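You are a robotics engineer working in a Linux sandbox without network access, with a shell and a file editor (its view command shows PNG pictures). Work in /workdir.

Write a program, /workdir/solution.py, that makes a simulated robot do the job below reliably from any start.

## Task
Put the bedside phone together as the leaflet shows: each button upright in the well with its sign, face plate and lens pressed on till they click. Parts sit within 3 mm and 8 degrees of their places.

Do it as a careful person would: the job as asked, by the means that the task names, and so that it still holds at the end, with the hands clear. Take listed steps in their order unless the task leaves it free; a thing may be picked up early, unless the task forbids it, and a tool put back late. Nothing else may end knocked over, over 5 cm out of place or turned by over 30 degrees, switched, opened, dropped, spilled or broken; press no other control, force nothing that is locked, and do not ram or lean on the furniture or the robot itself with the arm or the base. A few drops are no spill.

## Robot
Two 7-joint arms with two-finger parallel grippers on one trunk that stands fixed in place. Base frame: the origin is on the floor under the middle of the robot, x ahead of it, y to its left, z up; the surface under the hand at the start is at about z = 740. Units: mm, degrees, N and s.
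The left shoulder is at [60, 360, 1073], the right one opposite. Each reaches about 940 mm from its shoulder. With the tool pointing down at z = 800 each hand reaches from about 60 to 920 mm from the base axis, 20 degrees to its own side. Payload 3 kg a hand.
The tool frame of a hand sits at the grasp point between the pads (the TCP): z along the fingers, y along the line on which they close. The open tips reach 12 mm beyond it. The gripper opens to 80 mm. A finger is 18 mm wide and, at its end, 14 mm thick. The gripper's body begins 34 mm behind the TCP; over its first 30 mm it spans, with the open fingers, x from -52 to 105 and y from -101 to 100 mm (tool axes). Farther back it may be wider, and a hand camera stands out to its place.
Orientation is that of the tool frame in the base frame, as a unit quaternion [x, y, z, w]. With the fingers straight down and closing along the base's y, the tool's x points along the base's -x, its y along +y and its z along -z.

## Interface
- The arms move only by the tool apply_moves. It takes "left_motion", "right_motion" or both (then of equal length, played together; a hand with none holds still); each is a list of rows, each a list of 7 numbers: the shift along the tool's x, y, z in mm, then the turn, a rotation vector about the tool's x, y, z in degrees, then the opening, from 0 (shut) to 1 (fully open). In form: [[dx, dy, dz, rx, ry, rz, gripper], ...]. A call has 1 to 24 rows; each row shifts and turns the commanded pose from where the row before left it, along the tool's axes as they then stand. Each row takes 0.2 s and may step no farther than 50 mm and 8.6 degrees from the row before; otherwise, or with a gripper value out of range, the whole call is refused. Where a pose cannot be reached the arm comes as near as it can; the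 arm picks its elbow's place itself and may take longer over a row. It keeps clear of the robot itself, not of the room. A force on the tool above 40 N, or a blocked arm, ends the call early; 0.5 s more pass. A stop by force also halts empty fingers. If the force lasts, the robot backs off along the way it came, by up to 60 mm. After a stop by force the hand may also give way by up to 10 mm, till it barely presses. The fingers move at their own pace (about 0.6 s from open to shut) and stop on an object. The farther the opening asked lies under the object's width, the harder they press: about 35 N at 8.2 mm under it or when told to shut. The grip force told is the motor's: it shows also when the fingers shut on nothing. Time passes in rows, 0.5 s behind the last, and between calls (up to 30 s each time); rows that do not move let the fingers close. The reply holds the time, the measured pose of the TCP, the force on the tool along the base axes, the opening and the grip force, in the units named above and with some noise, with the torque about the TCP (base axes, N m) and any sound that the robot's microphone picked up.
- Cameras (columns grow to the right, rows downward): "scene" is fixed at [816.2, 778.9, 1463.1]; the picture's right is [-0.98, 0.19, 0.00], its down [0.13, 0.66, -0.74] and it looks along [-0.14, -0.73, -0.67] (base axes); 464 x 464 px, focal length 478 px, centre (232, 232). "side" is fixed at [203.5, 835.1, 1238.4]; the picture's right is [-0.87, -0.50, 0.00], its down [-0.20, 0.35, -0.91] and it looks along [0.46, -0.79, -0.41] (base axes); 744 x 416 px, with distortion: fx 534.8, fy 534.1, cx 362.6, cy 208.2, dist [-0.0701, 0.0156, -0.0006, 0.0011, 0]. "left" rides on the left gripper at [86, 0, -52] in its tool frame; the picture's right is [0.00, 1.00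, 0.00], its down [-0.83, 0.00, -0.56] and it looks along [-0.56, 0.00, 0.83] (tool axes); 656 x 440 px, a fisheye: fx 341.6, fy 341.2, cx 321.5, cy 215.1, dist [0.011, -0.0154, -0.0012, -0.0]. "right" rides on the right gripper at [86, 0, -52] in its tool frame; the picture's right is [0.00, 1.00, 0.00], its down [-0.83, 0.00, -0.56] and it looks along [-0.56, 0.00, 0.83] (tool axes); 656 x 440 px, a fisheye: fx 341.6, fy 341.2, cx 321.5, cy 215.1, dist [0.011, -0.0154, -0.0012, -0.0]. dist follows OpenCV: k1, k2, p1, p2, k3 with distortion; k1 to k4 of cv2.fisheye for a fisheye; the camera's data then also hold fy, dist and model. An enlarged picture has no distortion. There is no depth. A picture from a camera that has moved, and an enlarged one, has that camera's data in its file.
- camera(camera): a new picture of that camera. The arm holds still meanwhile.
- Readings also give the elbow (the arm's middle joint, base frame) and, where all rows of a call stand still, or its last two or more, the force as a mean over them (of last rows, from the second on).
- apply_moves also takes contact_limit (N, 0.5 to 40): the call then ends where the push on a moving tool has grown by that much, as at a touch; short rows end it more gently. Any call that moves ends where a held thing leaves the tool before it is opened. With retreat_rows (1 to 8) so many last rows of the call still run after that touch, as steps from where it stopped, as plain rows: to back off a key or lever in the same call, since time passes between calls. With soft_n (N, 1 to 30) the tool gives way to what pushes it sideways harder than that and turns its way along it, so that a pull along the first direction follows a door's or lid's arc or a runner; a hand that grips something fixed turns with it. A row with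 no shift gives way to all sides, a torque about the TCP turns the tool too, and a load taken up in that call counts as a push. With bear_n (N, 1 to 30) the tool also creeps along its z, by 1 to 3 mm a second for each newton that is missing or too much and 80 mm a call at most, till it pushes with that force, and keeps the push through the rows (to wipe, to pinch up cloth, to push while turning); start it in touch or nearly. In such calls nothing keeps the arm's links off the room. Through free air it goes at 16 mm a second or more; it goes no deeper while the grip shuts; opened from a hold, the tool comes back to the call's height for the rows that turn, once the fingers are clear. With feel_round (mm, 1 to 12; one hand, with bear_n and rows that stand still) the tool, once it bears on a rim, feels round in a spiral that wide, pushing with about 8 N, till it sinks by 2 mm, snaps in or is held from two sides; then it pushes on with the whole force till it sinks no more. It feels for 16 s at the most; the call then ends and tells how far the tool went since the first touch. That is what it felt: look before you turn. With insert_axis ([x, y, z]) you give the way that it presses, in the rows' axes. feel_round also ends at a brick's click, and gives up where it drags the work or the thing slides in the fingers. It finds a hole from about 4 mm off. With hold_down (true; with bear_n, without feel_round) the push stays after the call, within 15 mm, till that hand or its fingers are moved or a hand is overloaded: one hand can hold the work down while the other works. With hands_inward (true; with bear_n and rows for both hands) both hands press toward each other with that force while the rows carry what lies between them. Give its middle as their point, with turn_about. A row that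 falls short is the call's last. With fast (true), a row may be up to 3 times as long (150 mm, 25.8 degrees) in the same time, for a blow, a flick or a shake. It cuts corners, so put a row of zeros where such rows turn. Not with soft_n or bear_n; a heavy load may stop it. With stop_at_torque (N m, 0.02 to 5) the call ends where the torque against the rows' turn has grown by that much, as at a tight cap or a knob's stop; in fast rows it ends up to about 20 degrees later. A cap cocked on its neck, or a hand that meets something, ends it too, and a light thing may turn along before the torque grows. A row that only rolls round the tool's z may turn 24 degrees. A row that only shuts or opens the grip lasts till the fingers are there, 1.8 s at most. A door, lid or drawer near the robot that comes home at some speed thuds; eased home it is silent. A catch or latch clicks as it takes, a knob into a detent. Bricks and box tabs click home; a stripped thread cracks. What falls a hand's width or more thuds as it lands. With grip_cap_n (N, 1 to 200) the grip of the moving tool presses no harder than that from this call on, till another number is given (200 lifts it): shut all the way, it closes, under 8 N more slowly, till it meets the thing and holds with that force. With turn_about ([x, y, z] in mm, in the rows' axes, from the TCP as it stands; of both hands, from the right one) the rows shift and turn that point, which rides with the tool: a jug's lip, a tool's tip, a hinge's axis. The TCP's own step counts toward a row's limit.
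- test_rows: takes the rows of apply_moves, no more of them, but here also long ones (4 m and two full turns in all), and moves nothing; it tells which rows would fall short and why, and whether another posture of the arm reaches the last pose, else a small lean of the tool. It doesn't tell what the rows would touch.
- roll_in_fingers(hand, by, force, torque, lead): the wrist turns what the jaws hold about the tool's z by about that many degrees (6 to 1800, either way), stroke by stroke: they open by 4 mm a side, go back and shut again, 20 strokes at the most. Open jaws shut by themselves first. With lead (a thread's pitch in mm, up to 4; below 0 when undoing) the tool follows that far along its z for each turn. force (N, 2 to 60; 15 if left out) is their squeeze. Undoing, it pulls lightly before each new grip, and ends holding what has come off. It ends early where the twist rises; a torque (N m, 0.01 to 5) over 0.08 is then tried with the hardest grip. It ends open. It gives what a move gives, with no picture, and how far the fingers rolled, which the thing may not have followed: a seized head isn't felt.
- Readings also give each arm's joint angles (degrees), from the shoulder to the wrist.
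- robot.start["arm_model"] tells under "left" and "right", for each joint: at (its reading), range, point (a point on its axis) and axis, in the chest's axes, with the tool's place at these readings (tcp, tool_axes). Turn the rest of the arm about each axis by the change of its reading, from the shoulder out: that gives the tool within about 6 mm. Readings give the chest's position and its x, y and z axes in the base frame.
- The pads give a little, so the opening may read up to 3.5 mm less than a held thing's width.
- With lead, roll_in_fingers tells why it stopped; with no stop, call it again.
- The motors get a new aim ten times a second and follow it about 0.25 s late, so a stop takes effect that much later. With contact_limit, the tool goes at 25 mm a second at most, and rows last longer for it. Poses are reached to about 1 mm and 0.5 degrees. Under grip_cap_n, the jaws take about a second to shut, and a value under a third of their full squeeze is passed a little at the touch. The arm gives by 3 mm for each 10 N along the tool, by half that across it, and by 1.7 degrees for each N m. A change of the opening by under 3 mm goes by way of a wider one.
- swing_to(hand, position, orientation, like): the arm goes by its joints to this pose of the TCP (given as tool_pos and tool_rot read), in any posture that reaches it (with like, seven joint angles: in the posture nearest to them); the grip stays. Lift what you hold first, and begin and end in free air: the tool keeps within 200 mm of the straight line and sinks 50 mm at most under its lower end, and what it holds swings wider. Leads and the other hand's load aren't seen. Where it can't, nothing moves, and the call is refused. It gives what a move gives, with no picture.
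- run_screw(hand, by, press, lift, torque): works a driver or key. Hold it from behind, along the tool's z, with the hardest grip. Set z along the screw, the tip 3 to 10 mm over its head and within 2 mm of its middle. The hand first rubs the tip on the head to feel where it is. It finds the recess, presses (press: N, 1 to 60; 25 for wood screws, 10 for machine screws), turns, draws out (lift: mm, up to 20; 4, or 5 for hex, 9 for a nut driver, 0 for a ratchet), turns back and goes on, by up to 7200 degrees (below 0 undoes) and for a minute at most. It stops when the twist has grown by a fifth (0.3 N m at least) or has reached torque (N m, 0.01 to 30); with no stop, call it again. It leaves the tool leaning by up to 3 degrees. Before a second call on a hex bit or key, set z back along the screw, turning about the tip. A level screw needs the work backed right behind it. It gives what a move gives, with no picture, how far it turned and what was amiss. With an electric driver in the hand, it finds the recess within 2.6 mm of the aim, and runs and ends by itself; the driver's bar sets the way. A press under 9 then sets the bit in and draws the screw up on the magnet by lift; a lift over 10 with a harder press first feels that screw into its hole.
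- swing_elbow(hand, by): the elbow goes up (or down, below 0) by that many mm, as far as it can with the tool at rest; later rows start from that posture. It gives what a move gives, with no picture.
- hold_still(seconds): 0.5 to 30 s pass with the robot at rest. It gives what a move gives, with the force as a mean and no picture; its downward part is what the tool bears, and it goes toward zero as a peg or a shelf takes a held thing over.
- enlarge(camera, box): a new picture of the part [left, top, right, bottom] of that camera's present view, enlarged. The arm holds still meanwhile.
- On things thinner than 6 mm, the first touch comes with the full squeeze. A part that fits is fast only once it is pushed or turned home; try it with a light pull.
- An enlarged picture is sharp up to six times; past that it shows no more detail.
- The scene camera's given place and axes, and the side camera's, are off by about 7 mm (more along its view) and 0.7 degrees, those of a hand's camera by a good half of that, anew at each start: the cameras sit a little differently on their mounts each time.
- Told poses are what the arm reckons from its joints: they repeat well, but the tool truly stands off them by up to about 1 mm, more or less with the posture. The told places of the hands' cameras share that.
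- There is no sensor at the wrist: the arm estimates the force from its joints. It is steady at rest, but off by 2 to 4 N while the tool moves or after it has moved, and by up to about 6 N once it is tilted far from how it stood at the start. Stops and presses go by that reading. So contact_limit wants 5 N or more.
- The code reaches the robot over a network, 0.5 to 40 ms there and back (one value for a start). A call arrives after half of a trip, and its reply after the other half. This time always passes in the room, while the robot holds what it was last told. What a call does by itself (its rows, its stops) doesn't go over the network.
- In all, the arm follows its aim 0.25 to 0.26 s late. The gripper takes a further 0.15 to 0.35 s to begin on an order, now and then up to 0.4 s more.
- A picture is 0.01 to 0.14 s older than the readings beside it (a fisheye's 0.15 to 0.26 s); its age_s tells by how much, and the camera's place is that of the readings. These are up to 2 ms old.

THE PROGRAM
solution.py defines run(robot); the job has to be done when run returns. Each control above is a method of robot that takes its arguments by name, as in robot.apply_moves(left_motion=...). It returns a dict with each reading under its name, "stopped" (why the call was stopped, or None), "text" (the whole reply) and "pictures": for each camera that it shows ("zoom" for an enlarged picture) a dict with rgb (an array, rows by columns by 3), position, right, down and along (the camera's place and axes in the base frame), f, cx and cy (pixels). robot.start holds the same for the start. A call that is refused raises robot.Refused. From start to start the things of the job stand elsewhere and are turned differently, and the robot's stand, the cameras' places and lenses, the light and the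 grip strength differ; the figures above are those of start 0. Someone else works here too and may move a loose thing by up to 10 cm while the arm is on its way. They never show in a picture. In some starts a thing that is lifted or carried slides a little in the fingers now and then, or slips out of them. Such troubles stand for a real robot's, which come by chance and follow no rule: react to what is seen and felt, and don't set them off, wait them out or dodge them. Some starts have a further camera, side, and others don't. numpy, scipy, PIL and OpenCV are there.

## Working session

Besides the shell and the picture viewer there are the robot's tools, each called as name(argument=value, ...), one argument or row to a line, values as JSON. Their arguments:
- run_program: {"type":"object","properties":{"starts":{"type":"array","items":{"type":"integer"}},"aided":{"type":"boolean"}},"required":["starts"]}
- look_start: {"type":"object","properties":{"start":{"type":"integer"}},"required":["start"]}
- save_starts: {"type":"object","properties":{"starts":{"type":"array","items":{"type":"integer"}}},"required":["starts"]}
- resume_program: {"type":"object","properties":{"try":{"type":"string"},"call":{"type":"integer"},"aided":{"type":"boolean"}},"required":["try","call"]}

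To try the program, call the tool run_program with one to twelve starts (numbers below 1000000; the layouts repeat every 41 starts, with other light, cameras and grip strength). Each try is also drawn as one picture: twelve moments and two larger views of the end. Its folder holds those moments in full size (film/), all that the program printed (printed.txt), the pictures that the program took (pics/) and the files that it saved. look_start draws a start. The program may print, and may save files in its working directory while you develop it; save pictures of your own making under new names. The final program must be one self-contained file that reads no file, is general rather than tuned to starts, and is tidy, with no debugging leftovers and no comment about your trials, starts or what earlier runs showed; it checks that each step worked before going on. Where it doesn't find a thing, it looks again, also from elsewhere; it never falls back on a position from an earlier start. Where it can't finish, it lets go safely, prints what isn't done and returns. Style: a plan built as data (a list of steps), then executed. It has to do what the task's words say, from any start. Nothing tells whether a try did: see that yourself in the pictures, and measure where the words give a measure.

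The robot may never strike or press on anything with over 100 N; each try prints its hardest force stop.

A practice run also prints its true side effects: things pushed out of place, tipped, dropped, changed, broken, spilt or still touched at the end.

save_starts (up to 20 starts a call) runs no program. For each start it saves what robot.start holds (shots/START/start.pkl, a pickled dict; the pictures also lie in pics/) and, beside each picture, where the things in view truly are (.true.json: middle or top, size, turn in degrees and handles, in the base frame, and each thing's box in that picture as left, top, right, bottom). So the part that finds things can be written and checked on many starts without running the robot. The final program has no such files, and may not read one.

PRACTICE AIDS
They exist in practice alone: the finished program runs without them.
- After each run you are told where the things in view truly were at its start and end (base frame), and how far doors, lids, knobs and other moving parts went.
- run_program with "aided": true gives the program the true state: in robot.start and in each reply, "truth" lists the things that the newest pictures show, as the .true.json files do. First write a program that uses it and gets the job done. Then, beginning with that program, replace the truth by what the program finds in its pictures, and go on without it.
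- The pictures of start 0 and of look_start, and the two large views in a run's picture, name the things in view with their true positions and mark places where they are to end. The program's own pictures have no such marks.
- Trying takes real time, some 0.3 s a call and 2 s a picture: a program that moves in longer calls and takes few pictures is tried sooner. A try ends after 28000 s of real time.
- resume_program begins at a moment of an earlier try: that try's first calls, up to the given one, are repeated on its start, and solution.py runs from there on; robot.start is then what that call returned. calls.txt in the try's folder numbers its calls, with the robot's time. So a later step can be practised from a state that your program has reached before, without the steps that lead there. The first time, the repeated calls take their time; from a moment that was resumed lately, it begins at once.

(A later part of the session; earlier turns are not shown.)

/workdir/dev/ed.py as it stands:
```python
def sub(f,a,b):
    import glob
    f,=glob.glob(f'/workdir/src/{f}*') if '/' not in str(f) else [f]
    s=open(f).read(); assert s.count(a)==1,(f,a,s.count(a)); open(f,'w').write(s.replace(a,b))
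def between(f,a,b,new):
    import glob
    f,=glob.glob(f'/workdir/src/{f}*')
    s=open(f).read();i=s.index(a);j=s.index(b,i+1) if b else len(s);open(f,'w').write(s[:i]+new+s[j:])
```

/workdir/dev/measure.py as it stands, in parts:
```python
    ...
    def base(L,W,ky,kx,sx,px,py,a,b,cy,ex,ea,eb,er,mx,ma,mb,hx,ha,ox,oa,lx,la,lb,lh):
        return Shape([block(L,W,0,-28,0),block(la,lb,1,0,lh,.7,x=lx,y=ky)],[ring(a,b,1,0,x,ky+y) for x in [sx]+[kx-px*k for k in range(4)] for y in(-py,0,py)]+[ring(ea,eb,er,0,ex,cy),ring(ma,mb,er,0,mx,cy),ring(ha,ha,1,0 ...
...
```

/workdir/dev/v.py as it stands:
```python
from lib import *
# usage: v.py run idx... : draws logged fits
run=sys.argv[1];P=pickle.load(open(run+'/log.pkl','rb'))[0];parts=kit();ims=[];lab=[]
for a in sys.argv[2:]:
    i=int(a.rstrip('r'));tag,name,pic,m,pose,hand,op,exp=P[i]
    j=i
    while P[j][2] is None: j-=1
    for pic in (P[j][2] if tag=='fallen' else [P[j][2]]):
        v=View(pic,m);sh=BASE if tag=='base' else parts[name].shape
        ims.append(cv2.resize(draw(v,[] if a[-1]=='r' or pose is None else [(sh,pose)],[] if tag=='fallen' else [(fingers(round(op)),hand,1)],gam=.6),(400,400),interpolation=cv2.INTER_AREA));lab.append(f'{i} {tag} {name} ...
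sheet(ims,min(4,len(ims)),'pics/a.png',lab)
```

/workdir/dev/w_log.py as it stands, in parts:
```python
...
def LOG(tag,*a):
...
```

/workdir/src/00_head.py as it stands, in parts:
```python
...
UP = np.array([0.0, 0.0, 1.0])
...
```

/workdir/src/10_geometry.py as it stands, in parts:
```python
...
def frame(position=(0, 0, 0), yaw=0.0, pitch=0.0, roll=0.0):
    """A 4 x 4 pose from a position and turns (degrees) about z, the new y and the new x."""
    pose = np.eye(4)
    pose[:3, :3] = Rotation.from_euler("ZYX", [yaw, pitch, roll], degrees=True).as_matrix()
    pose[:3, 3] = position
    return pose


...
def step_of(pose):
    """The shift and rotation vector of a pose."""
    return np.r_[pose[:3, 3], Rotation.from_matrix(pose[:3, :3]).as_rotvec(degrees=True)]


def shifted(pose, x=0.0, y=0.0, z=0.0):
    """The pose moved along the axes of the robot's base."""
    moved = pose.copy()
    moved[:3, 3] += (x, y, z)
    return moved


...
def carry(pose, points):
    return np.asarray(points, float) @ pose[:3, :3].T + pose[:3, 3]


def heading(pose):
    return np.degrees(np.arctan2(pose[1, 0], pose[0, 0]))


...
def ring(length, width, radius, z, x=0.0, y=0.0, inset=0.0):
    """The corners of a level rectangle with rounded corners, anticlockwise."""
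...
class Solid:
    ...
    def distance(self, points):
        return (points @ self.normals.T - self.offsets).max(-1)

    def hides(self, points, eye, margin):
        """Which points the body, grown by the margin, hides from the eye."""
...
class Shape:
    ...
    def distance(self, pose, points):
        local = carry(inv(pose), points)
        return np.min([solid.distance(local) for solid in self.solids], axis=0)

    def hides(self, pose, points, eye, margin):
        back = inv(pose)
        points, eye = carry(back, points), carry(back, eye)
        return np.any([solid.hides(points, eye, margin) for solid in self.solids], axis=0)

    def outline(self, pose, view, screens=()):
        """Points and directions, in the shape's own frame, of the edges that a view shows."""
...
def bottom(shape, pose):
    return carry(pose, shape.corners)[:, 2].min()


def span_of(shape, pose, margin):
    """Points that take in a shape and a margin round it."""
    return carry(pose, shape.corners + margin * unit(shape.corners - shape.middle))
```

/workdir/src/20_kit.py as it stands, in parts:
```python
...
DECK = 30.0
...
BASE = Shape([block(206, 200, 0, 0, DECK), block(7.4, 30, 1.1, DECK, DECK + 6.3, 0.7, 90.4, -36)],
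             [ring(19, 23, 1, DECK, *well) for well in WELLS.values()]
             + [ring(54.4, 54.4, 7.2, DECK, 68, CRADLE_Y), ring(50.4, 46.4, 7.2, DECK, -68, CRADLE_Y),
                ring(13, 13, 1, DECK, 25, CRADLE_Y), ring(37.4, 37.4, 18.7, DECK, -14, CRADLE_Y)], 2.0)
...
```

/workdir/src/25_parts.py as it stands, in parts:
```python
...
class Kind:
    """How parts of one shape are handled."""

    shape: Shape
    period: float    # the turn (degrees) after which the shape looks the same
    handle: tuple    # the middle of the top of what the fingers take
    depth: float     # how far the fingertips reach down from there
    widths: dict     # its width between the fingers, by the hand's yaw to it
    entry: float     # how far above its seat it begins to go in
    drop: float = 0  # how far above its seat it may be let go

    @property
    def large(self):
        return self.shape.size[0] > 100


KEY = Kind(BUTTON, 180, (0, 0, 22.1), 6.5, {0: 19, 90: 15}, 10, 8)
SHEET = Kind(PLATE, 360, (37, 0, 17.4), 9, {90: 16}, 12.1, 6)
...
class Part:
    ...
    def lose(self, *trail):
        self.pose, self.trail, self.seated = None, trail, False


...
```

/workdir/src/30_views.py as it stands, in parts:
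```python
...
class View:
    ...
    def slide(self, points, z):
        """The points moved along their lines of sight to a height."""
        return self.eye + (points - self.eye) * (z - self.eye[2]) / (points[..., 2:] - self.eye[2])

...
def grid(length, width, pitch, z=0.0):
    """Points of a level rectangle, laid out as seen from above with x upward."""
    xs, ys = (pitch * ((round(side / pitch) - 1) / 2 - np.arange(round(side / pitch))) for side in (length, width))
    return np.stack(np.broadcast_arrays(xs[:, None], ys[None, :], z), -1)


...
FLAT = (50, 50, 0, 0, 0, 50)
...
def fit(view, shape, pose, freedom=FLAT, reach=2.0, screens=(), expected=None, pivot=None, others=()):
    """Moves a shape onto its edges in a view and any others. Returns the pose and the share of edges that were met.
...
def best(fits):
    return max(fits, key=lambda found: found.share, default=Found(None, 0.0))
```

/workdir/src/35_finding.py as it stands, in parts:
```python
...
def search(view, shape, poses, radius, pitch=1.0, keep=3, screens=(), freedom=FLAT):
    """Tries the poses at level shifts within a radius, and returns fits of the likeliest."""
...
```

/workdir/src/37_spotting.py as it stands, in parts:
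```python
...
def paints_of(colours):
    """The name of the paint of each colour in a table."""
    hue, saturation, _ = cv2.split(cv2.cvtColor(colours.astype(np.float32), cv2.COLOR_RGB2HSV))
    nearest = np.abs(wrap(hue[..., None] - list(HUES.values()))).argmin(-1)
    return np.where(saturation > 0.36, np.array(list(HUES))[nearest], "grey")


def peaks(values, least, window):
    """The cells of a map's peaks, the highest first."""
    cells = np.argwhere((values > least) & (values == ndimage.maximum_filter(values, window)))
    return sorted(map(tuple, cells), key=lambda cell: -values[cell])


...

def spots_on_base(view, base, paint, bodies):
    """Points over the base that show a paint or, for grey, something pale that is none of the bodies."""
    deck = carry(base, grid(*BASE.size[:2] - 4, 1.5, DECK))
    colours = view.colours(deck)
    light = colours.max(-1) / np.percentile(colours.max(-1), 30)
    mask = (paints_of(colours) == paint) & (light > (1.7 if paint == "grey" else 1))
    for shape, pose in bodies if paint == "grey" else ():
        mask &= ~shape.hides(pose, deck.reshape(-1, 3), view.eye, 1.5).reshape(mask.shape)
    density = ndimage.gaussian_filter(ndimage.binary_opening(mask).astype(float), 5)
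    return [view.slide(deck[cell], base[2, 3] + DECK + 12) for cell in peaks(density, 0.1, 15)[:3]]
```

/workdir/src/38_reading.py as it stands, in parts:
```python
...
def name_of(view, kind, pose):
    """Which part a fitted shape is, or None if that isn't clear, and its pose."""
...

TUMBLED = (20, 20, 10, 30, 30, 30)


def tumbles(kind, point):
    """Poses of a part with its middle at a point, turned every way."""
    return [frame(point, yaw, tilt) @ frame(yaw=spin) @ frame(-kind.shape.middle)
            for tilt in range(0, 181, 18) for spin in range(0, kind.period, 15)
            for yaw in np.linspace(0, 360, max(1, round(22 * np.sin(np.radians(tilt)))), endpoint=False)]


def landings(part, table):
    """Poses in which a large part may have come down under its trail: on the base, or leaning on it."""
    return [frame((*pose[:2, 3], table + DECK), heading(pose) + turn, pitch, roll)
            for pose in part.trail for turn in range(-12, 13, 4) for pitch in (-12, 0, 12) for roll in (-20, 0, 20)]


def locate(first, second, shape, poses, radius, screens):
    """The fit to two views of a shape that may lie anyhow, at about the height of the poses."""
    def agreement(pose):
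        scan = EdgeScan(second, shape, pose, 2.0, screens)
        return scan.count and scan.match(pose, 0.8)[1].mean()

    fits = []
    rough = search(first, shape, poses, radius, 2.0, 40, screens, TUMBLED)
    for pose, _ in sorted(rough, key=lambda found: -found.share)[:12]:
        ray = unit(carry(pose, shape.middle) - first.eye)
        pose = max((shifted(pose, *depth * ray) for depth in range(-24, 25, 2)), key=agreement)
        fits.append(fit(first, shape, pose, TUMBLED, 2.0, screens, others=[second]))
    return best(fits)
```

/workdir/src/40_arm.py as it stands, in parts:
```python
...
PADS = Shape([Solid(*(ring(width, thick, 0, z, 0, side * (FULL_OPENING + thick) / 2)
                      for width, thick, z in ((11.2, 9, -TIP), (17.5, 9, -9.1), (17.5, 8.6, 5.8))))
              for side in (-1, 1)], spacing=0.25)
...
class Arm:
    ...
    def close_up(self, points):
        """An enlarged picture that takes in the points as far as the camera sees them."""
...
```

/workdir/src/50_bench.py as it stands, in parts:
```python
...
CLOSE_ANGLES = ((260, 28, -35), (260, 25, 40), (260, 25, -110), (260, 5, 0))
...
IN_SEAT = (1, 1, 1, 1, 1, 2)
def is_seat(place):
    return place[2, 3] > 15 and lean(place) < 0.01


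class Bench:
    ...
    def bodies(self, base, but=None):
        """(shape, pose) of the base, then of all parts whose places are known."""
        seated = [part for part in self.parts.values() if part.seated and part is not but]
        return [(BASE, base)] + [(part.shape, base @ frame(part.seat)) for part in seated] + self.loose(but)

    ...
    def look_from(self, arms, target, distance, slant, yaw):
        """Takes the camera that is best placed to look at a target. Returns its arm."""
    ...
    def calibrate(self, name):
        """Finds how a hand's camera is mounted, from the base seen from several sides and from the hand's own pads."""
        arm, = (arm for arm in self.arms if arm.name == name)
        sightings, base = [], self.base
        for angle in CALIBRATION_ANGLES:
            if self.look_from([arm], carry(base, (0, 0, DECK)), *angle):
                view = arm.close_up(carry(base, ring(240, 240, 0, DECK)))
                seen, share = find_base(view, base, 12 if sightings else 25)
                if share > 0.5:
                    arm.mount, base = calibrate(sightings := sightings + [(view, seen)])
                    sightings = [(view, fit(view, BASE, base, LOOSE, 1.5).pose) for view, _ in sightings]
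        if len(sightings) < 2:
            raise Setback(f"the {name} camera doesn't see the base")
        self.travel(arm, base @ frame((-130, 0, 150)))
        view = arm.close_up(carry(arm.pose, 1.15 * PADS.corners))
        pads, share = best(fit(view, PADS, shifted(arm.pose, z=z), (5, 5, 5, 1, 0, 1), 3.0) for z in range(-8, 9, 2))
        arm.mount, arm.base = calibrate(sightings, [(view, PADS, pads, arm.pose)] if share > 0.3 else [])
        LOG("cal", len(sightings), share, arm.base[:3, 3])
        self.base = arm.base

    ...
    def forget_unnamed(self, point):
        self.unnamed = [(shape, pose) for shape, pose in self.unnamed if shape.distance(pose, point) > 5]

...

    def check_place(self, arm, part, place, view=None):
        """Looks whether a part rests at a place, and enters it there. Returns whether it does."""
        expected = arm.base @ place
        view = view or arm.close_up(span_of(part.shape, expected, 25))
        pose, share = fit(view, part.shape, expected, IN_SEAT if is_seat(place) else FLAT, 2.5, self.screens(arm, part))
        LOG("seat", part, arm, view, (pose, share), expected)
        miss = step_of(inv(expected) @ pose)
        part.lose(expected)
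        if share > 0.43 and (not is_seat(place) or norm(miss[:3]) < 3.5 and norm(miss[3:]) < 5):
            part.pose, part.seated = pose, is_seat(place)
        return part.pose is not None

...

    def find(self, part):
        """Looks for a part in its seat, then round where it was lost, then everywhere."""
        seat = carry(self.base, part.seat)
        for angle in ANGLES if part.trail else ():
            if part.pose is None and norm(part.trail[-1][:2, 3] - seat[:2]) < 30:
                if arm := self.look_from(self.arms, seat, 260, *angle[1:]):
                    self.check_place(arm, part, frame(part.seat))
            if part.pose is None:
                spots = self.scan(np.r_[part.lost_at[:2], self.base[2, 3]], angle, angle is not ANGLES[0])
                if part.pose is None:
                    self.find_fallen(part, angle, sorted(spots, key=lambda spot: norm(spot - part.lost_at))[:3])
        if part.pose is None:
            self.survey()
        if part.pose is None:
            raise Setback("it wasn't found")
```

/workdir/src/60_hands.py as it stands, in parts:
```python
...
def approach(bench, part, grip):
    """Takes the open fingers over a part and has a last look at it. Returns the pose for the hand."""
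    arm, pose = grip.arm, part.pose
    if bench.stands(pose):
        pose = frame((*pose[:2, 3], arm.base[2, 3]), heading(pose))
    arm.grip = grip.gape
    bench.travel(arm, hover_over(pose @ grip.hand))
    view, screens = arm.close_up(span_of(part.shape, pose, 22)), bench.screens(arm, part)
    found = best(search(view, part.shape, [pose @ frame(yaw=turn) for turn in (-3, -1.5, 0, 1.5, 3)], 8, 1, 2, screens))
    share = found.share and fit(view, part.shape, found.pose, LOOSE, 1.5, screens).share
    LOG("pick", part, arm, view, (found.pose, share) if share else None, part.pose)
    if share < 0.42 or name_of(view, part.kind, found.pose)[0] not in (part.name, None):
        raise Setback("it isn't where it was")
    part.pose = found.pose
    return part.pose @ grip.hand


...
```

View /workdir/pics/a.png

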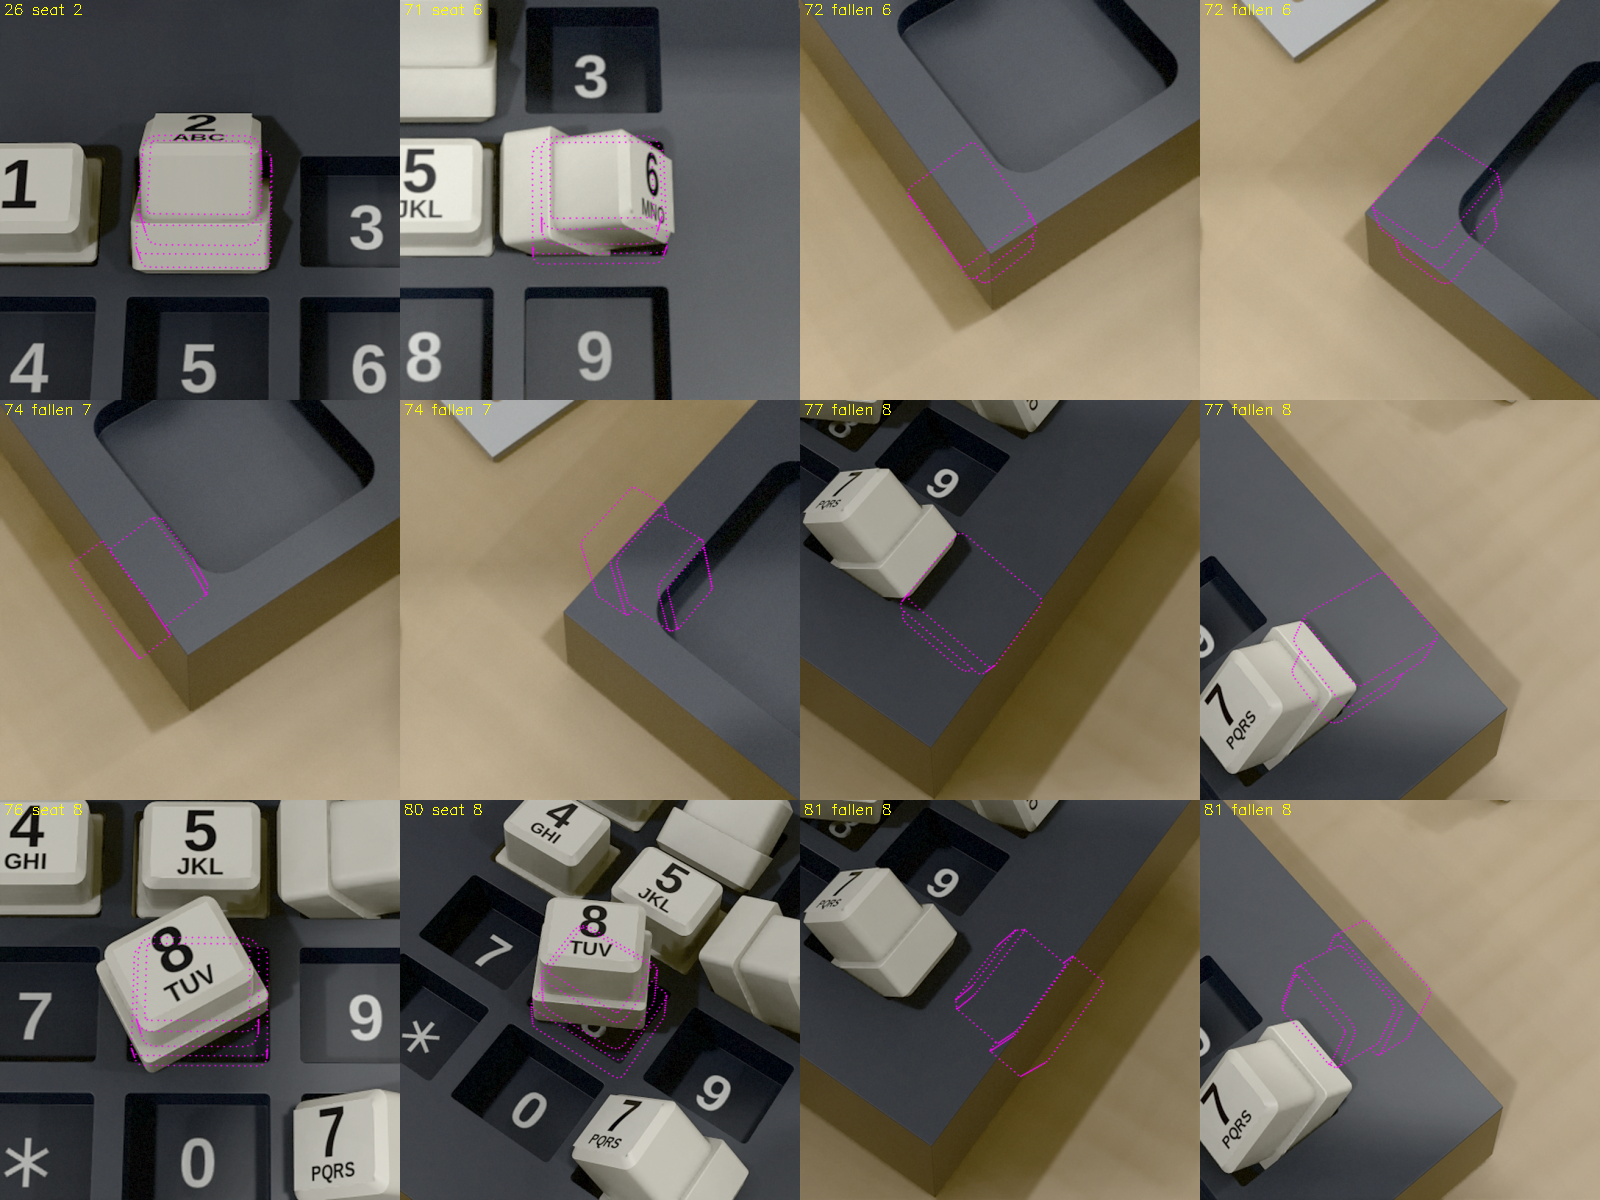

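```bash
cd /workdir; grep -E "^(plunger|handset)" runs/023_start41/log.txt | cut -c1-330 | head -8; echo; grep -E "^(3|4|5|plunger|handset|lens|sounder) " runs/023_start55/log.txt | sed -E 's/ (held|base)#[^]]*\]//g; s/ wiggle [^]]*\]//g' | cut -c1-300 | head -40
```

```text
plunger @1513 l [0 10] w12 pick#263 0.84[-0.2 -0.9 -0.2 0.0 0.0 -0.0] grip 10.90 !! TEST DROP rebase 0.43 rebase 0.43 rebase 0.43 rebase 0.43 rebase 0.43 rebase 0.43 !! the base wasn't found confirm  seat#264 0.50[-1.4 -1.4 -0.3 -0.1 -0.3 0.0] seat#265 0.28[0.4 -0.6 -0.0 0.6 0.3 1.1] seat#266 0.43[-0.2 1.2 0.0 -0.0 -0.1 0.1]
handset @1536 l [0 0] w38 pick#267 0.68[-0.6 1.0 0.0 0.0 0.0 -0.1] grip 37.70 !! TEST DROP rebase 0.32 rebase 0.23 rebase 0.32 rebase 0.33 rebase 0.33 rebase 0.33 !! the base wasn't found confirm  seat#268 0.26[-0.6 0.3 -0.5 -0.3 1.4 -0.2] seat#269 0.37[-1.3 0.3 -0.5 -0.1 -1.4 0.1] seat#270 0.15[-0.7 -0.3 -0.3 -0.2 -0.3 -0.5] se

3 @288 r [0 -10] w19 pick#32 0.91[0.4 -0.0 0.0 0.0 0.0 -0.4] grip 17.90 !! TEST DROP rebase 0.69 fallen#33 0.67[70 -205 12] lean 179
3 @310 l [-180 -28] wNone pick#34 0.93[2.0 -0.7 0.0 0.0 -0.0 -0.2] grip 21.30 down 0 [0.9 -0.2 2.0] fallen#35 0.64[-176 -180 12] lean 115
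3 @332 l [0 26] wNone pick#36 0.48[-0.5 0.7 1.8 0.0 -0.0 -5.4] grip 20.90 down 0 [0.8 -0.5 3.4] fallen#37 0.64[-196 -105 14] lean 112
3 @351 l [0 23] wNone pick#38 0.55[-0.3 -0.8 1.8 0.0 -0.0 0.7] grip 21.30 down 0 [0.9 -0.6 3.1] fallen#39 0.74[-198 -104 10] lean 97
3 @370 l [-180 -17] wNone pick#40 0.85[0.4 0.1 0.0 0.0 0.0 -0.3] grip 21.30 down 0 [0.1 0.2 -0.3] fallen#41 0.66[-177 -180 14] lean 111
3 @393 l [-5 33] wNone pick#42 0.67[0.0 -4.0 -0.9 -0.0 0.0 -0.3] grip 21.30 down 0 [-0.2 -0.3 0.1] fallen#43 0.64[-195 -105 15] lean 112
3 @412 l [-5 33] wNone pick#44 0.36[4.8 -2.3 3.7 0.0 -0.0 2.1] !! it isn't where it was rebase 0.65 fallen#45 0.49[-210 -197 15] lean 116
3 @427 l [2 27] wNone pick#46 0.52[0.1 0.8 1.8 0.0 -0.0 4.0] grip 21.30 down 0 [1.6 -0.3 4.7] fallen#47 0.58[-201 -100 13] lean 113
3 @447 l [-4 35] wNone pick#48 0.62[0.4 -2.6 -1.0 -0.0 0.0 1.4] grip 21.70 down 0 [0.1 0.3 1.0] fallen#49 0.63[-202 -109 13] lean 113
3 @467 l [2 23] wNone pick#50 0.51[-0.2 -0.6 1.8 -0.0 -0.0 4.7] grip 21.30 down 0 [0.6 -0.7 2.8] fallen#51 0.59[-199 -100 13] lean 113
3 @489 l [0 33] wNone pick#52 0.66[-1.3 -4.7 -0.9 0.0 -0.0 -3.4] grip 21.30 down 0 [0.1 0.1 0.3] fallen#53 0.63[-198 -106 15] lean 111
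3 @511 l [-4 33] wNone pick#54 0.67[-1.2 -6.6 -0.9 0.0 0.0 2.8] grip 21.30 down 0 [0.0 -0.1 0.4] fallen#55 0.62[-203 -107 14] lean 113
3 @533 l [0 33] wNone pick#56 0.72[-2.7 -7.1 -0.9 0.0 0.0 -4.8] grip 21.30 down 0 [0.2 0.4 -0.2] fallen#57 0.69[-202 -103 15] lean 111
3 @555 l [-180 -32] wNone pick#58 0.43[-0.8 -1.5 -4.7 0.0 0.0 -0.2] grip 21.30 down 0 [0.9 -0.2 3.1] !! no hand can take it to its place rebase 0.65 fallen#59 0.68[-187 -185 14] lean 111
3 @579 l [-5 33] wNone pick#60 0.68[0.0 -2.8 -0.9 -0.0 -0.0 -0.1] grip 21.70 down 0 [0.2 -0.2 2.0] fallen#61 0.70[-202 -109 14] lean 111
3 @599 l [1 22] wNone pick#62 0.51[0.8 -0.7 1.9 -0.0 0.0 4.6] grip 21.30 down 0 [0.3 -1.2 2.7] fallen#63 0.68[-198 -105 15] lean 112
3 @621 l [0 32] wNone pick#64 0.67[2.2 -6.3 -0.9 0.0 0.0 3.0] grip 21.30 down 0 [0.5 -0.1 0.4] fallen#65 0.64[-201 -109 11] lean 99
3 @643 l [-180 -9] wNone pick#66 0.89[0.6 0.6 -1.0 -0.0 -0.0 1.3] grip 21.30 down 0 [-0.4 -0.0 0.8] fallen#67 0.77[-194 -104 9] lean 96
3 @665 l [-180 -16] wNone pick#68 0.84[0.3 -0.0 1.0 -0.0 0.0 0.0] grip 21.30 down 0 [0.5 -0.3 0.0] fallen#69 0.62[-176 -178 16] lean 113
3 @687 l [2 24] wNone pick#70 0.48[1.3 1.2 2.8 -0.0 0.0 6.8] grip 20.90 down 0 [0.8 -1.3 5.5] fallen#71 0.60[-194 -100 14] lean 115
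3 @707 l [0 35] wNone pick#72 0.70[2.6 -6.0 -0.9 0.0 0.0 2.2] grip 21.30 down 0 [-0.5 0.3 -0.7] !! no hand can take it to its place
4 @717 r [0 0] w19 pick#73 0.87[1.2 1.4 0.0 0.0 0.0 -0.2] grip 17.90 <<724 stopped in row 10 (right hand): the held thing left the tool; the commanded pose is now the measured one>> !! stopped in row 10 (right hand): the held thing left the tool; the commanded pose is now the measured one rebase 0.6
4 @731 r [0 0] w19 pick#74 0.87[0.9 0.6 0.0 0.0 0.0 -0.4] grip 17.90 down 0 [-0.6 0.2 0.8] seat#77 0.86[0.3 0.5 0.4 -0.0 0.1 -0.1]
5 @744 l [-90 10] w15 pick#78 0.87[0.2 -1.7 0.0 0.0 0.0 -0.3] grip 13.70 !! TEST DROP rebase 0.63 fallen#79 0.66[-203 -105 14] lean 111
5 @768 l [-5 33] wNone pick#80 0.66[-0.4 -3.9 -0.9 0.0 0.0 1.4] grip 21.70 down 0 [0.2 -0.1 0.2] fallen#81 0.57[-203 -112 12] lean 114
5 @788 l [-5 35] wNone pick#82 0.63[0.4 -1.9 -1.0 -0.0 -0.0 2.0] grip 21.30 down 0 [0.2 0.3 0.0] fallen#83 0.59[-199 -112 12] lean 111
5 @809 l [-5 33] wNone pick#84 0.65[-0.6 -3.2 -0.9 -0.0 -0.0 0.1] grip 21.70 down 0 [0.4 -0.2 0.0] fallen#85 0.62[-198 -110 13] lean 108
5 @831 l [-6 30] wNone pick#86 0.65[-2.6 -7.5 -1.2 -0.0 0.0 2.7] !! the fingers met something on their way down rebase 0.64 fallen#87 0.65[-198 -109 10] lean 104
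5 @850 l [-135 51] wNone STAGE[-120 -240] pick#88 0.56[1.0 0.7 3.4 0.0 -0.0 0.4] grip 20.50 down 0 [-0.3 -0.1 1.3] n:3.66 fallen#89 0.63[-96 35 14] lean 74 !! no hand can pick it up rebase 0.66 !! no hand can pick it up
5 @1270 r [0 10] w19 pick#172 0.87[0.1 -0.4 -1.5 0.1 -0.0 -0.3] !! it isn't where it was rebase 0.55 confirm  seat#173 0.57[0.5 0.3 0.6 0.2 -0.0 0.1] seat#174 0.62[0.3 0.9 0.2 -0.2 -0.1 -0.0] seat#175 0.59[0.5 0.4 0.5 -0.1 -0.1 0.7] seat#176 0.61[0.5 0.8 0.5 -0.0 0.1 0.1] seat#177 0.24[0.5 0.4 -0.1 
5 @1380 r [0 10] w19 pick#242 0.87[0.1 -0.3 -0.2 -0.6 -0.0 -0.5] !! it isn't where it was
lens @1641 l [180 10] w37.8 pick#269 0.90[-2.8 -0.8 0.0 0.0 0.0 -0.0] grip 36.90 !! TEST DROP rebase 0.44 rebase 0.44 rebase 0.49 fallen#270 0.85[20 28 47] lean 45 !! no hand can pick it up rebase 0.44 rebase 0.44 rebase 0.49 !! no hand can pick it up rebase 0.44 rebase 0.44 rebase 0.49 !! no hand c
sounder @1717 l [30 10] w36 pick#271 0.85[-0.1 -0.2 -0.0 0.0 0.0 -0.4] grip 34.20 !! TEST DROP rebase 0.43 rebase 0.43 rebase 0.48 follow [-1.1 1.4 -0.1] fallen#272 0.48[19 -51 45] lean 116
sounder @1740 l [-180 -26] wNone pick#273 0.33[-3.6 -2.5 7.2 0.0 -0.0 -6.9] !! it isn't where it was rebase 0.44 rebase 0.44 rebase 0.47 fallen#274 0.33[-96 -236 -6] lean 120 fallen#275 0.40[23 -50 37] lean 73 fallen#276 0.98[-87 74 -11] lean 71 !! no hand can pick it up rebase 0.44 rebase 0.44 reba
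plunger @1773 l [-90 0] w12 pick#277 0.92[-0.1 0.3 -0.0 0.0 0.0 0.9] grip 11.00 !! TEST DROP rebase 0.44 rebase 0.44 rebase 0.48 fallen#278 0.78[-208 -74 6] lean 90
plunger @1800 r [-45 56] wNone STAGE[-180 -150] pick#279 0.88[0.1 0.1 -2.0 0.0 -0.0 -0.3] grip 0.00 !! the fingers didn't get it rebase 0.46 n:plunger.53 fallen#280 0.58[-208 -71 5] lean 93
plunger @1822 r [0 13] wNone pick#281 0.85[0.4 -0.0 -1.0 0.0 0.0 -4.2] grip 11.00 down 0 [0.2 0.0 0.3] n:None.52 n:plunger.51 fallen#282 0.66[-195 -76 6] lean 90
plunger @1843 r [0 10] wNone pick#283 0.86[1.5 -0.0 -1.0 0.0 -0.0 -4.5] grip 11.00 down 0 [-0.4 0.5 0.3] n:plunger.54 fallen#284 0.63[-198 -79 5] lean 92
plunger @1863 r [0 12] wNone pick#285 0.87[0.2 -0.1 -1.0 -0.0 0.0 -0.5] grip 11.00 down 0 [0.1 0.4 -0.0] n:None.51 fallen#286 0.72[-196 -74 7] lean 90
plunger @1884 r [0 10] wNone pick#287 0.87[0.8 -0.2 -1.0 0.0 -0.0 0.4] grip 11.00 down 0 [0.1 -0.7 0.3] n:None.51 n:plunger.54 fallen#288 0.74[-194 -74 6] lean 90
```

```bash
cd /workdir; python dev/v.py runs/023_start55 35 36 42 41 278 279 281 270; grep -E "^4 " runs/023_start55/log.txt | head -1 | cut -c250-500
```

```text
e commanded pose is now the measured one rebase 0.69 n:4.69
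```

View /workdir/pics/a.png

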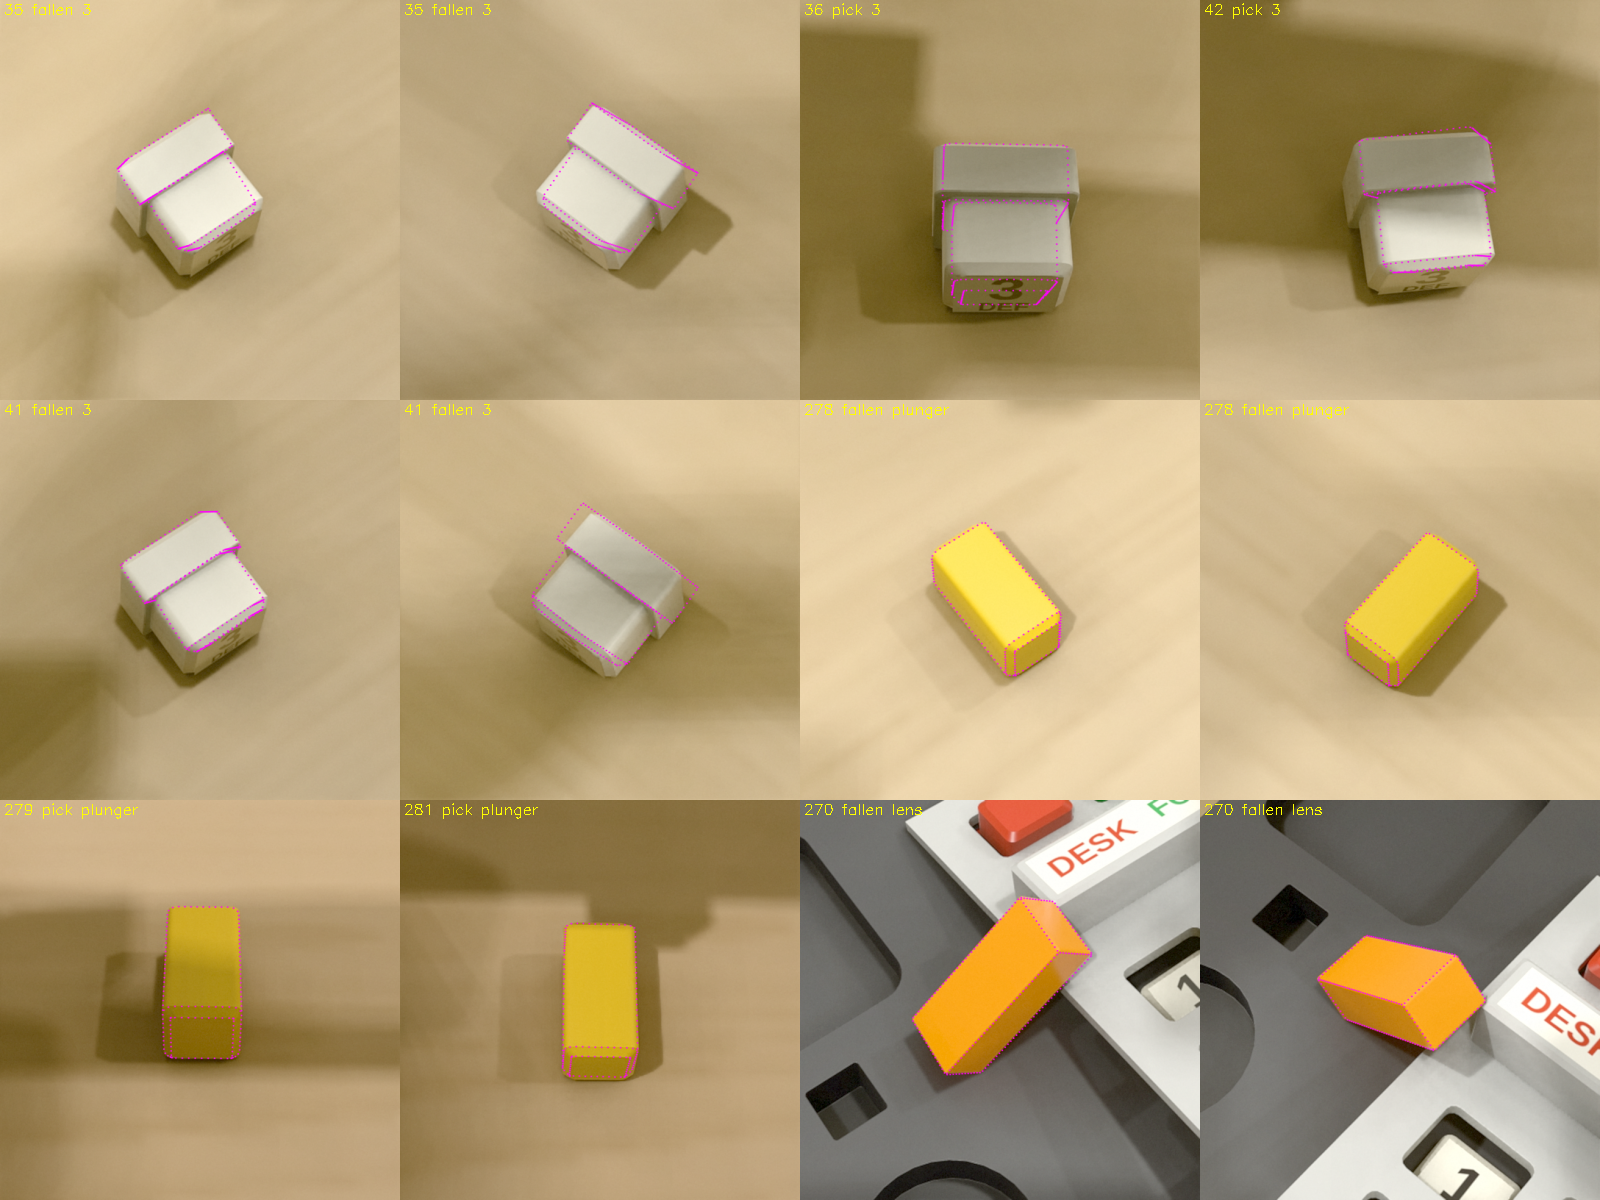

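```bash
cd /workdir; grep -E "^face plate.*pick#[0-9]+ 0.4" runs/02[0124]_*/log.txt | cut -c1-420; grep -E "^handset.*pick#[0-9]+ 0.5[0-3]" runs/02[0124]_*/log.txt | cut -c1-150;  grep -oE "^[^ ]+ @.* seat#[0-9]+ 0.(4[0-9]|5[0-4])\[[^]]*\]( confirm|$)" runs/02[0124]_*/log.txt | sed -E 's/ pick.*(down[^s]*seat#[0-9]+ [.0-9]+\[[^]]*\]).*/ \1/' | cut -c1-200
```

```text
runs/022_start49/log.txt:face plate @305 l [-7 -25] wNone STAGE[59 217] pick#67 0.42[2.0 -1.3 0.0 0.0 0.0 0.1] pulled 50 [0.6 0.3 -2.5]
runs/022_start59/log.txt:face plate @296 l [-90 -20] w16 pick#66 0.42[0.1 -2.0 -0.4 0.0 0.0 0.3] grip 15.50 held#67 0.64[0.9 0.8 0.6 0.1 -0.0 -0.1] base#68 0.64[-0.0 0.8 0.7 0.2 -0.0 -0.1] down 6 [0.2 -0.0 6.7] seat#69 0.69[0.4 0.8 2.2 0.1 -0.0 0.2] <<312 {'heard': 'snap'}>> press [0.3 -0.0 0.7]
runs/020_start3/log.txt:handset @349 l [0 0] w38 pick#78 0.52[0.6 0.7 0.0 0.0 0.0 -0.1] grip 37.70 held#79 0.69[-0.1 -0.4 0.4 0.1 0.2 -0.0] base#80 0.
runs/022_start43/log.txt:handset @314 l [0 0] w38 pick#76 0.51[1.1 -1.0 0.0 0.0 0.0 0.0] grip 37.80 held#77 0.61[-0.1 0.2 0.0 -0.1 0.1 0.0] base#78 0.
runs/022_start59/log.txt:handset @370 l [180 -10] w38 pick#85 0.53[-1.4 -1.7 0.0 0.0 0.0 0.1] grip 37.80 held#86 0.57[0.2 -0.5 0.9 0.1 -0.3 -0.1] base
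runs/020_start12/log.txt:handset @310 l [0 0] w38 down 0 [0.1 -0.3 0.5] seat#79 0.53[-0.5 0.7 -0.2 -0.2 0.5 0.1]
runs/020_start15/log.txt:red @86 l [180 20] w19 down 0 [0.4 0.2 2.2] seat#6 0.51[0.0 0.2 0.1 -0.1 -0.0 -0.4]
runs/020_start3/log.txt:handset @349 l [0 0] w38 down 0 [0.2 0.5 0.6] seat#81 0.53[-0.2 0.4 -0.2 0.2 0.4 0.1]
runs/020_start7/log.txt:blue @99 l [180 20] w19 down 5.00 [-0.2 0.1 5.1] seat#14 0.54[-0.2 -0.2 0.2 -0.1 -0.2 0.4]
runs/022_start56/log.txt:# @429 r [180 10] w19 down 6.75 [0.6 -0.0 6.3] seat#79 0.49[-0.3 0.5 0.0 -0.0 -0.2 0.1]
runs/024_start100/log.txt:handset @365 l [180 -10] w38 down 0 [-0.6 -0.1 4.4] seat#103 0.65[0.1 -0.9 -0.1 0.1 -0.3 -0.2]
runs/024_start52/log.txt:handset @337 l [0 0] w38 down 0 [0.3 -0.1 0.1] seat#97 0.56[-0.4 0.0 0.2 0.1 0.4 0.1]
runs/024_start59/log.txt:1 @133 l [180 0] w19 down 0 [0.1 0.2 0.9] seat#18 0.53[0.4 0.3 -0.1 -0.2 0.2 -0.4]
runs/024_start59/log.txt:handset @353 l [180 -10] w38 down 0 [-0.3 0.2 -0.2] seat#99 0.63[0.4 0.6 0.0 0.0 -0.4 -0.2]
runs/024_start92/log.txt:handset @354 l [180 0] w38 down 0 [0.5 -0.1 0.3] seat#105 0.59[0.0 -0.6 -0.1 0.0 -0.6 -0.3]
runs/024_start97/log.txt:# @349 r [180 10] w19 down 8.00 [0.1 0.2 8.9] wiggle [-0.0 0.2 7.6] seat#78 0.52[-0.4 -0.8 -0.1 0.3 -0.4 -0.3]
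runs/024_start97/log.txt:handset @454 l [0 0] w38 down 0 [-0.3 0.1 0.5] seat#122 0.60[-0.3 0.2 0.0 0.2 0.6 0.2]
```

```bash
cd /workdir; cp -r src dev/src_024; cat > /tmp/e.py <<'E'
import sys;sys.path.insert(0,'dev')
from ed import *
# pads
sub('50','''pads, share = best(fit(view, PADS, shifted(arm.pose, z=z), (5, 5, 5, 1, 0, 1), 3.0) for z in range(-8, 9, 2))''',
'''shifts = itertools.product((-2, 0, 2), (-2, 0, 2), range(-8, 9, 2))
        pads, share = best(fit(view, PADS, shifted(arm.pose, *shift), (5, 5, 5, 1, 0, 1), 3.0) for shift in shifts)''')
# kinds
sub('25','''    drop: float = 0  # how far above its seat it may be let go
''','''    drop: float = 0  # how far above its seat it may be let go
    side: int = 90   # how far it leans when it lies on its side
''')
sub('25','{0: 19, 90: 15}, 10, 8)','{0: 19, 90: 15}, 10, 8, 97)')
# spots on the base
between('37','def spots_on_base',None,'''def spots_on_base(view, base, paint, bodies):
    """Points over the base that show a paint or, for grey, something small and pale that is none of the bodies."""
    deck = carry(base, grid(*BASE.size[:2] - 4, 1.5, DECK))
    colours = view.colours(deck)
    light = colours.max(-1) / np.percentile(view.rgb.max(-1), 90)
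    if paint == "grey":
        for shape, pose in bodies:
            light[shape.hides(pose, deck.reshape(-1, 3), view.eye, 1.0).reshape(light.shape)] = 0
        light = ndimage.white_tophat(light, 29)
    density = ndimage.gaussian_filter(ndimage.grey_opening(light * (paints_of(colours) == paint), 4), 5)
    return [view.slide(deck[cell], base[2, 3] + DECK + 12) for cell in peaks(density, 0.1, 15)[:2]]


''')
between('38','def landings','def locate','''def restings(kind, point, table):
    """Poses in which a part lies on its side or its head on the table, with its middle over a point."""
    poses = [frame(point, yaw, tilt) @ frame(yaw=spin) @ frame(-kind.shape.middle)
             for tilt, spin in ((kind.side, 0), (kind.side, 90), (180, 0)) for yaw in range(0, 360, 8)]
    return [shifted(pose, z=table - bottom(kind.shape, pose)) for pose in poses]


def landings(part, table):
    """Poses in which a large part may have come down under its trail: on the base, or leaning on something."""
    return [frame((*pose[:2, 3], table + DECK), heading(pose) + turn, pitch, roll)
            for pose in part.trail for turn in range(-12, 13, 4) for pitch in (-12, 0, 12) for roll in (-20, 0, 20)]


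''')
sub('38','''    return best(fits)
''','''    return best(found for found in fits
                if len(shape.outline(found.pose, first, screens)[0]) > len(shape.outline(found.pose, first)[0]) / 2)
''')
between('50','    def check_place','    def find(self','''    def enter(self, arm, part, pose):
        """Enters where an arm sees a part, and whether that is in its seat."""
        misses = [step_of(inv(arm.base @ seat) @ pose) for seat in part.seats]
        part.pose, part.seated = pose, any(norm(miss[:3]) < 3.5 and norm(miss[3:]) < 5 for miss in misses)

    def check_place(self, arm, part, place, view=None):
        """Looks whether a part rests at a place, and enters it there. Returns whether it does."""
        expected, screens = arm.base @ place, self.screens(arm, part)
        view = view or arm.close_up(span_of(part.shape, expected, 25))
        pose, share = fit(view, part.shape, expected, IN_SEAT if is_seat(place) else FLAT, 2.5, screens)
        LOG("seat", part, arm, view, (pose, share), expected)
        askew = []
        if share < 0.6 and not part.kind.large:
            askew = search(view, part.shape, tumbles(part.kind, carry(expected, part.shape.middle)), 8, 2, 20, screens, TUMBLED)
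            LOG("askew", best(askew).share)
        part.lose(expected)
        if share > max(0.38, best(askew).share - 0.15):
            self.enter(arm, part, pose)
        return part.pose is not None and part.seated == is_seat(place)

    def look_round(self, part, poses, radius):
        """Looks from two sides for a fallen part near some poses, and enters it if it is there."""
        region = np.vstack([span_of(part.shape, pose, radius + 10) for pose in poses[::1 + len(poses) // 40]])
        arms, views = self.arms, []
        for distance, *angle in CLOSE_ANGLES:
            if len(views) < 2 and (arm := self.look_from(arms, region.mean(0), distance + 80 * part.kind.large, *angle)):
                arms, views = [arm], views + [arm.close_up(region)]
        if len(views) < 2:
            return
        arm, screens = arms[0], self.screens(arms[0])[1:]
        found = locate(*views, part.shape, poses, radius, screens)
        if not part.kind.large and BASE.distance(arm.base, region.mean(0) - 10 * UP) > 5:
            lying = locate(*views, part.shape, restings(part.kind, region.mean(0), arm.base[2, 3]), radius, screens, LYING)
            found = lying if lying.share > found.share - 0.1 else found
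        LOG("fallen", part, views, arm, *found, poses)
        if found.share > 0.52 and (named := name_of(views[0], part.kind, found.pose))[0] in (part.name, None):
            self.enter(arm, part, named[1])

    def find_fallen(self, part, angle, spots):
        """Looks for a part that may lie anyhow: on the base, under the way it was carried, or at spots on the table."""
        if part.kind.large:
            self.look_round(part, landings(part, self.base[2, 3]), 20)
            return
        if BASE.distance(self.base, part.lost_at) < 150 and (
                arm := self.look_from(self.arms, carry(self.base, (0, 0, DECK)), 300, angle[1] - 8, angle[2])):
            view = arm.close_up(carry(arm.base, ring(240, 240, 0, DECK)))
            spots = spots + spots_on_base(view, arm.base, part.paint, self.bodies(arm.base)[1:])
        for point in sorted(spots, key=lambda spot: norm(spot - part.lost_at))[:4]:
            if part.pose is None:
                self.forget_unnamed(point)
                self.look_round(part, tumbles(part.kind, point), 12)

''')
sub('50','self.find_fallen(part, angle, sorted(spots, key=lambda spot: norm(spot - part.lost_at))[:3])','self.find_fallen(part, angle, spots)')
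sub('38','TUMBLED = (20, 20, 10, 30, 30, 30)\n','TUMBLED = (20, 20, 10, 30, 30, 30)\nLYING = (20, 20, 20, 1, 1, 1)\n')
sub('38','def locate(first, second, shape, poses, radius, screens):','def locate(first, second, shape, poses, radius, screens, freedom=TUMBLED):')
sub('38','2.0, 40, screens, TUMBLED)','2.0, 40, screens, freedom)')
sub('38','pose, TUMBLED, 2.0, screens, others','pose, freedom, 2.0, screens, others')
sub('60','''    if share < 0.42 or name_of''','''    least = 0.36 if norm((found.pose - pose)[:2, 3]) < 4 else 0.55
    if share < least or name_of''')
E
python /tmp/e.py; grep -n "FLAT\|pivot" src/30_views.py | head -20
```

```text
104:FLAT = (50, 50, 0, 0, 0, 50)
108:def fit(view, shape, pose, freedom=FLAT, reach=2.0, screens=(), expected=None, pivot=None, others=()):
112:    the pivot, a frame on the shape.
116:    pivot = frame(shape.middle) if pivot is None else pivot
117:    home, back = inv((pose if expected is None else expected) @ pivot), inv(pivot)
118:    probes = [pivot @ nudge(0.01 * np.eye(6)[axis]) @ back for axis in free]
125:            pull = -stiffness @ step_of(home @ pose @ pivot)[free]
135:            pose = pose @ pivot @ nudge(step) @ back
```

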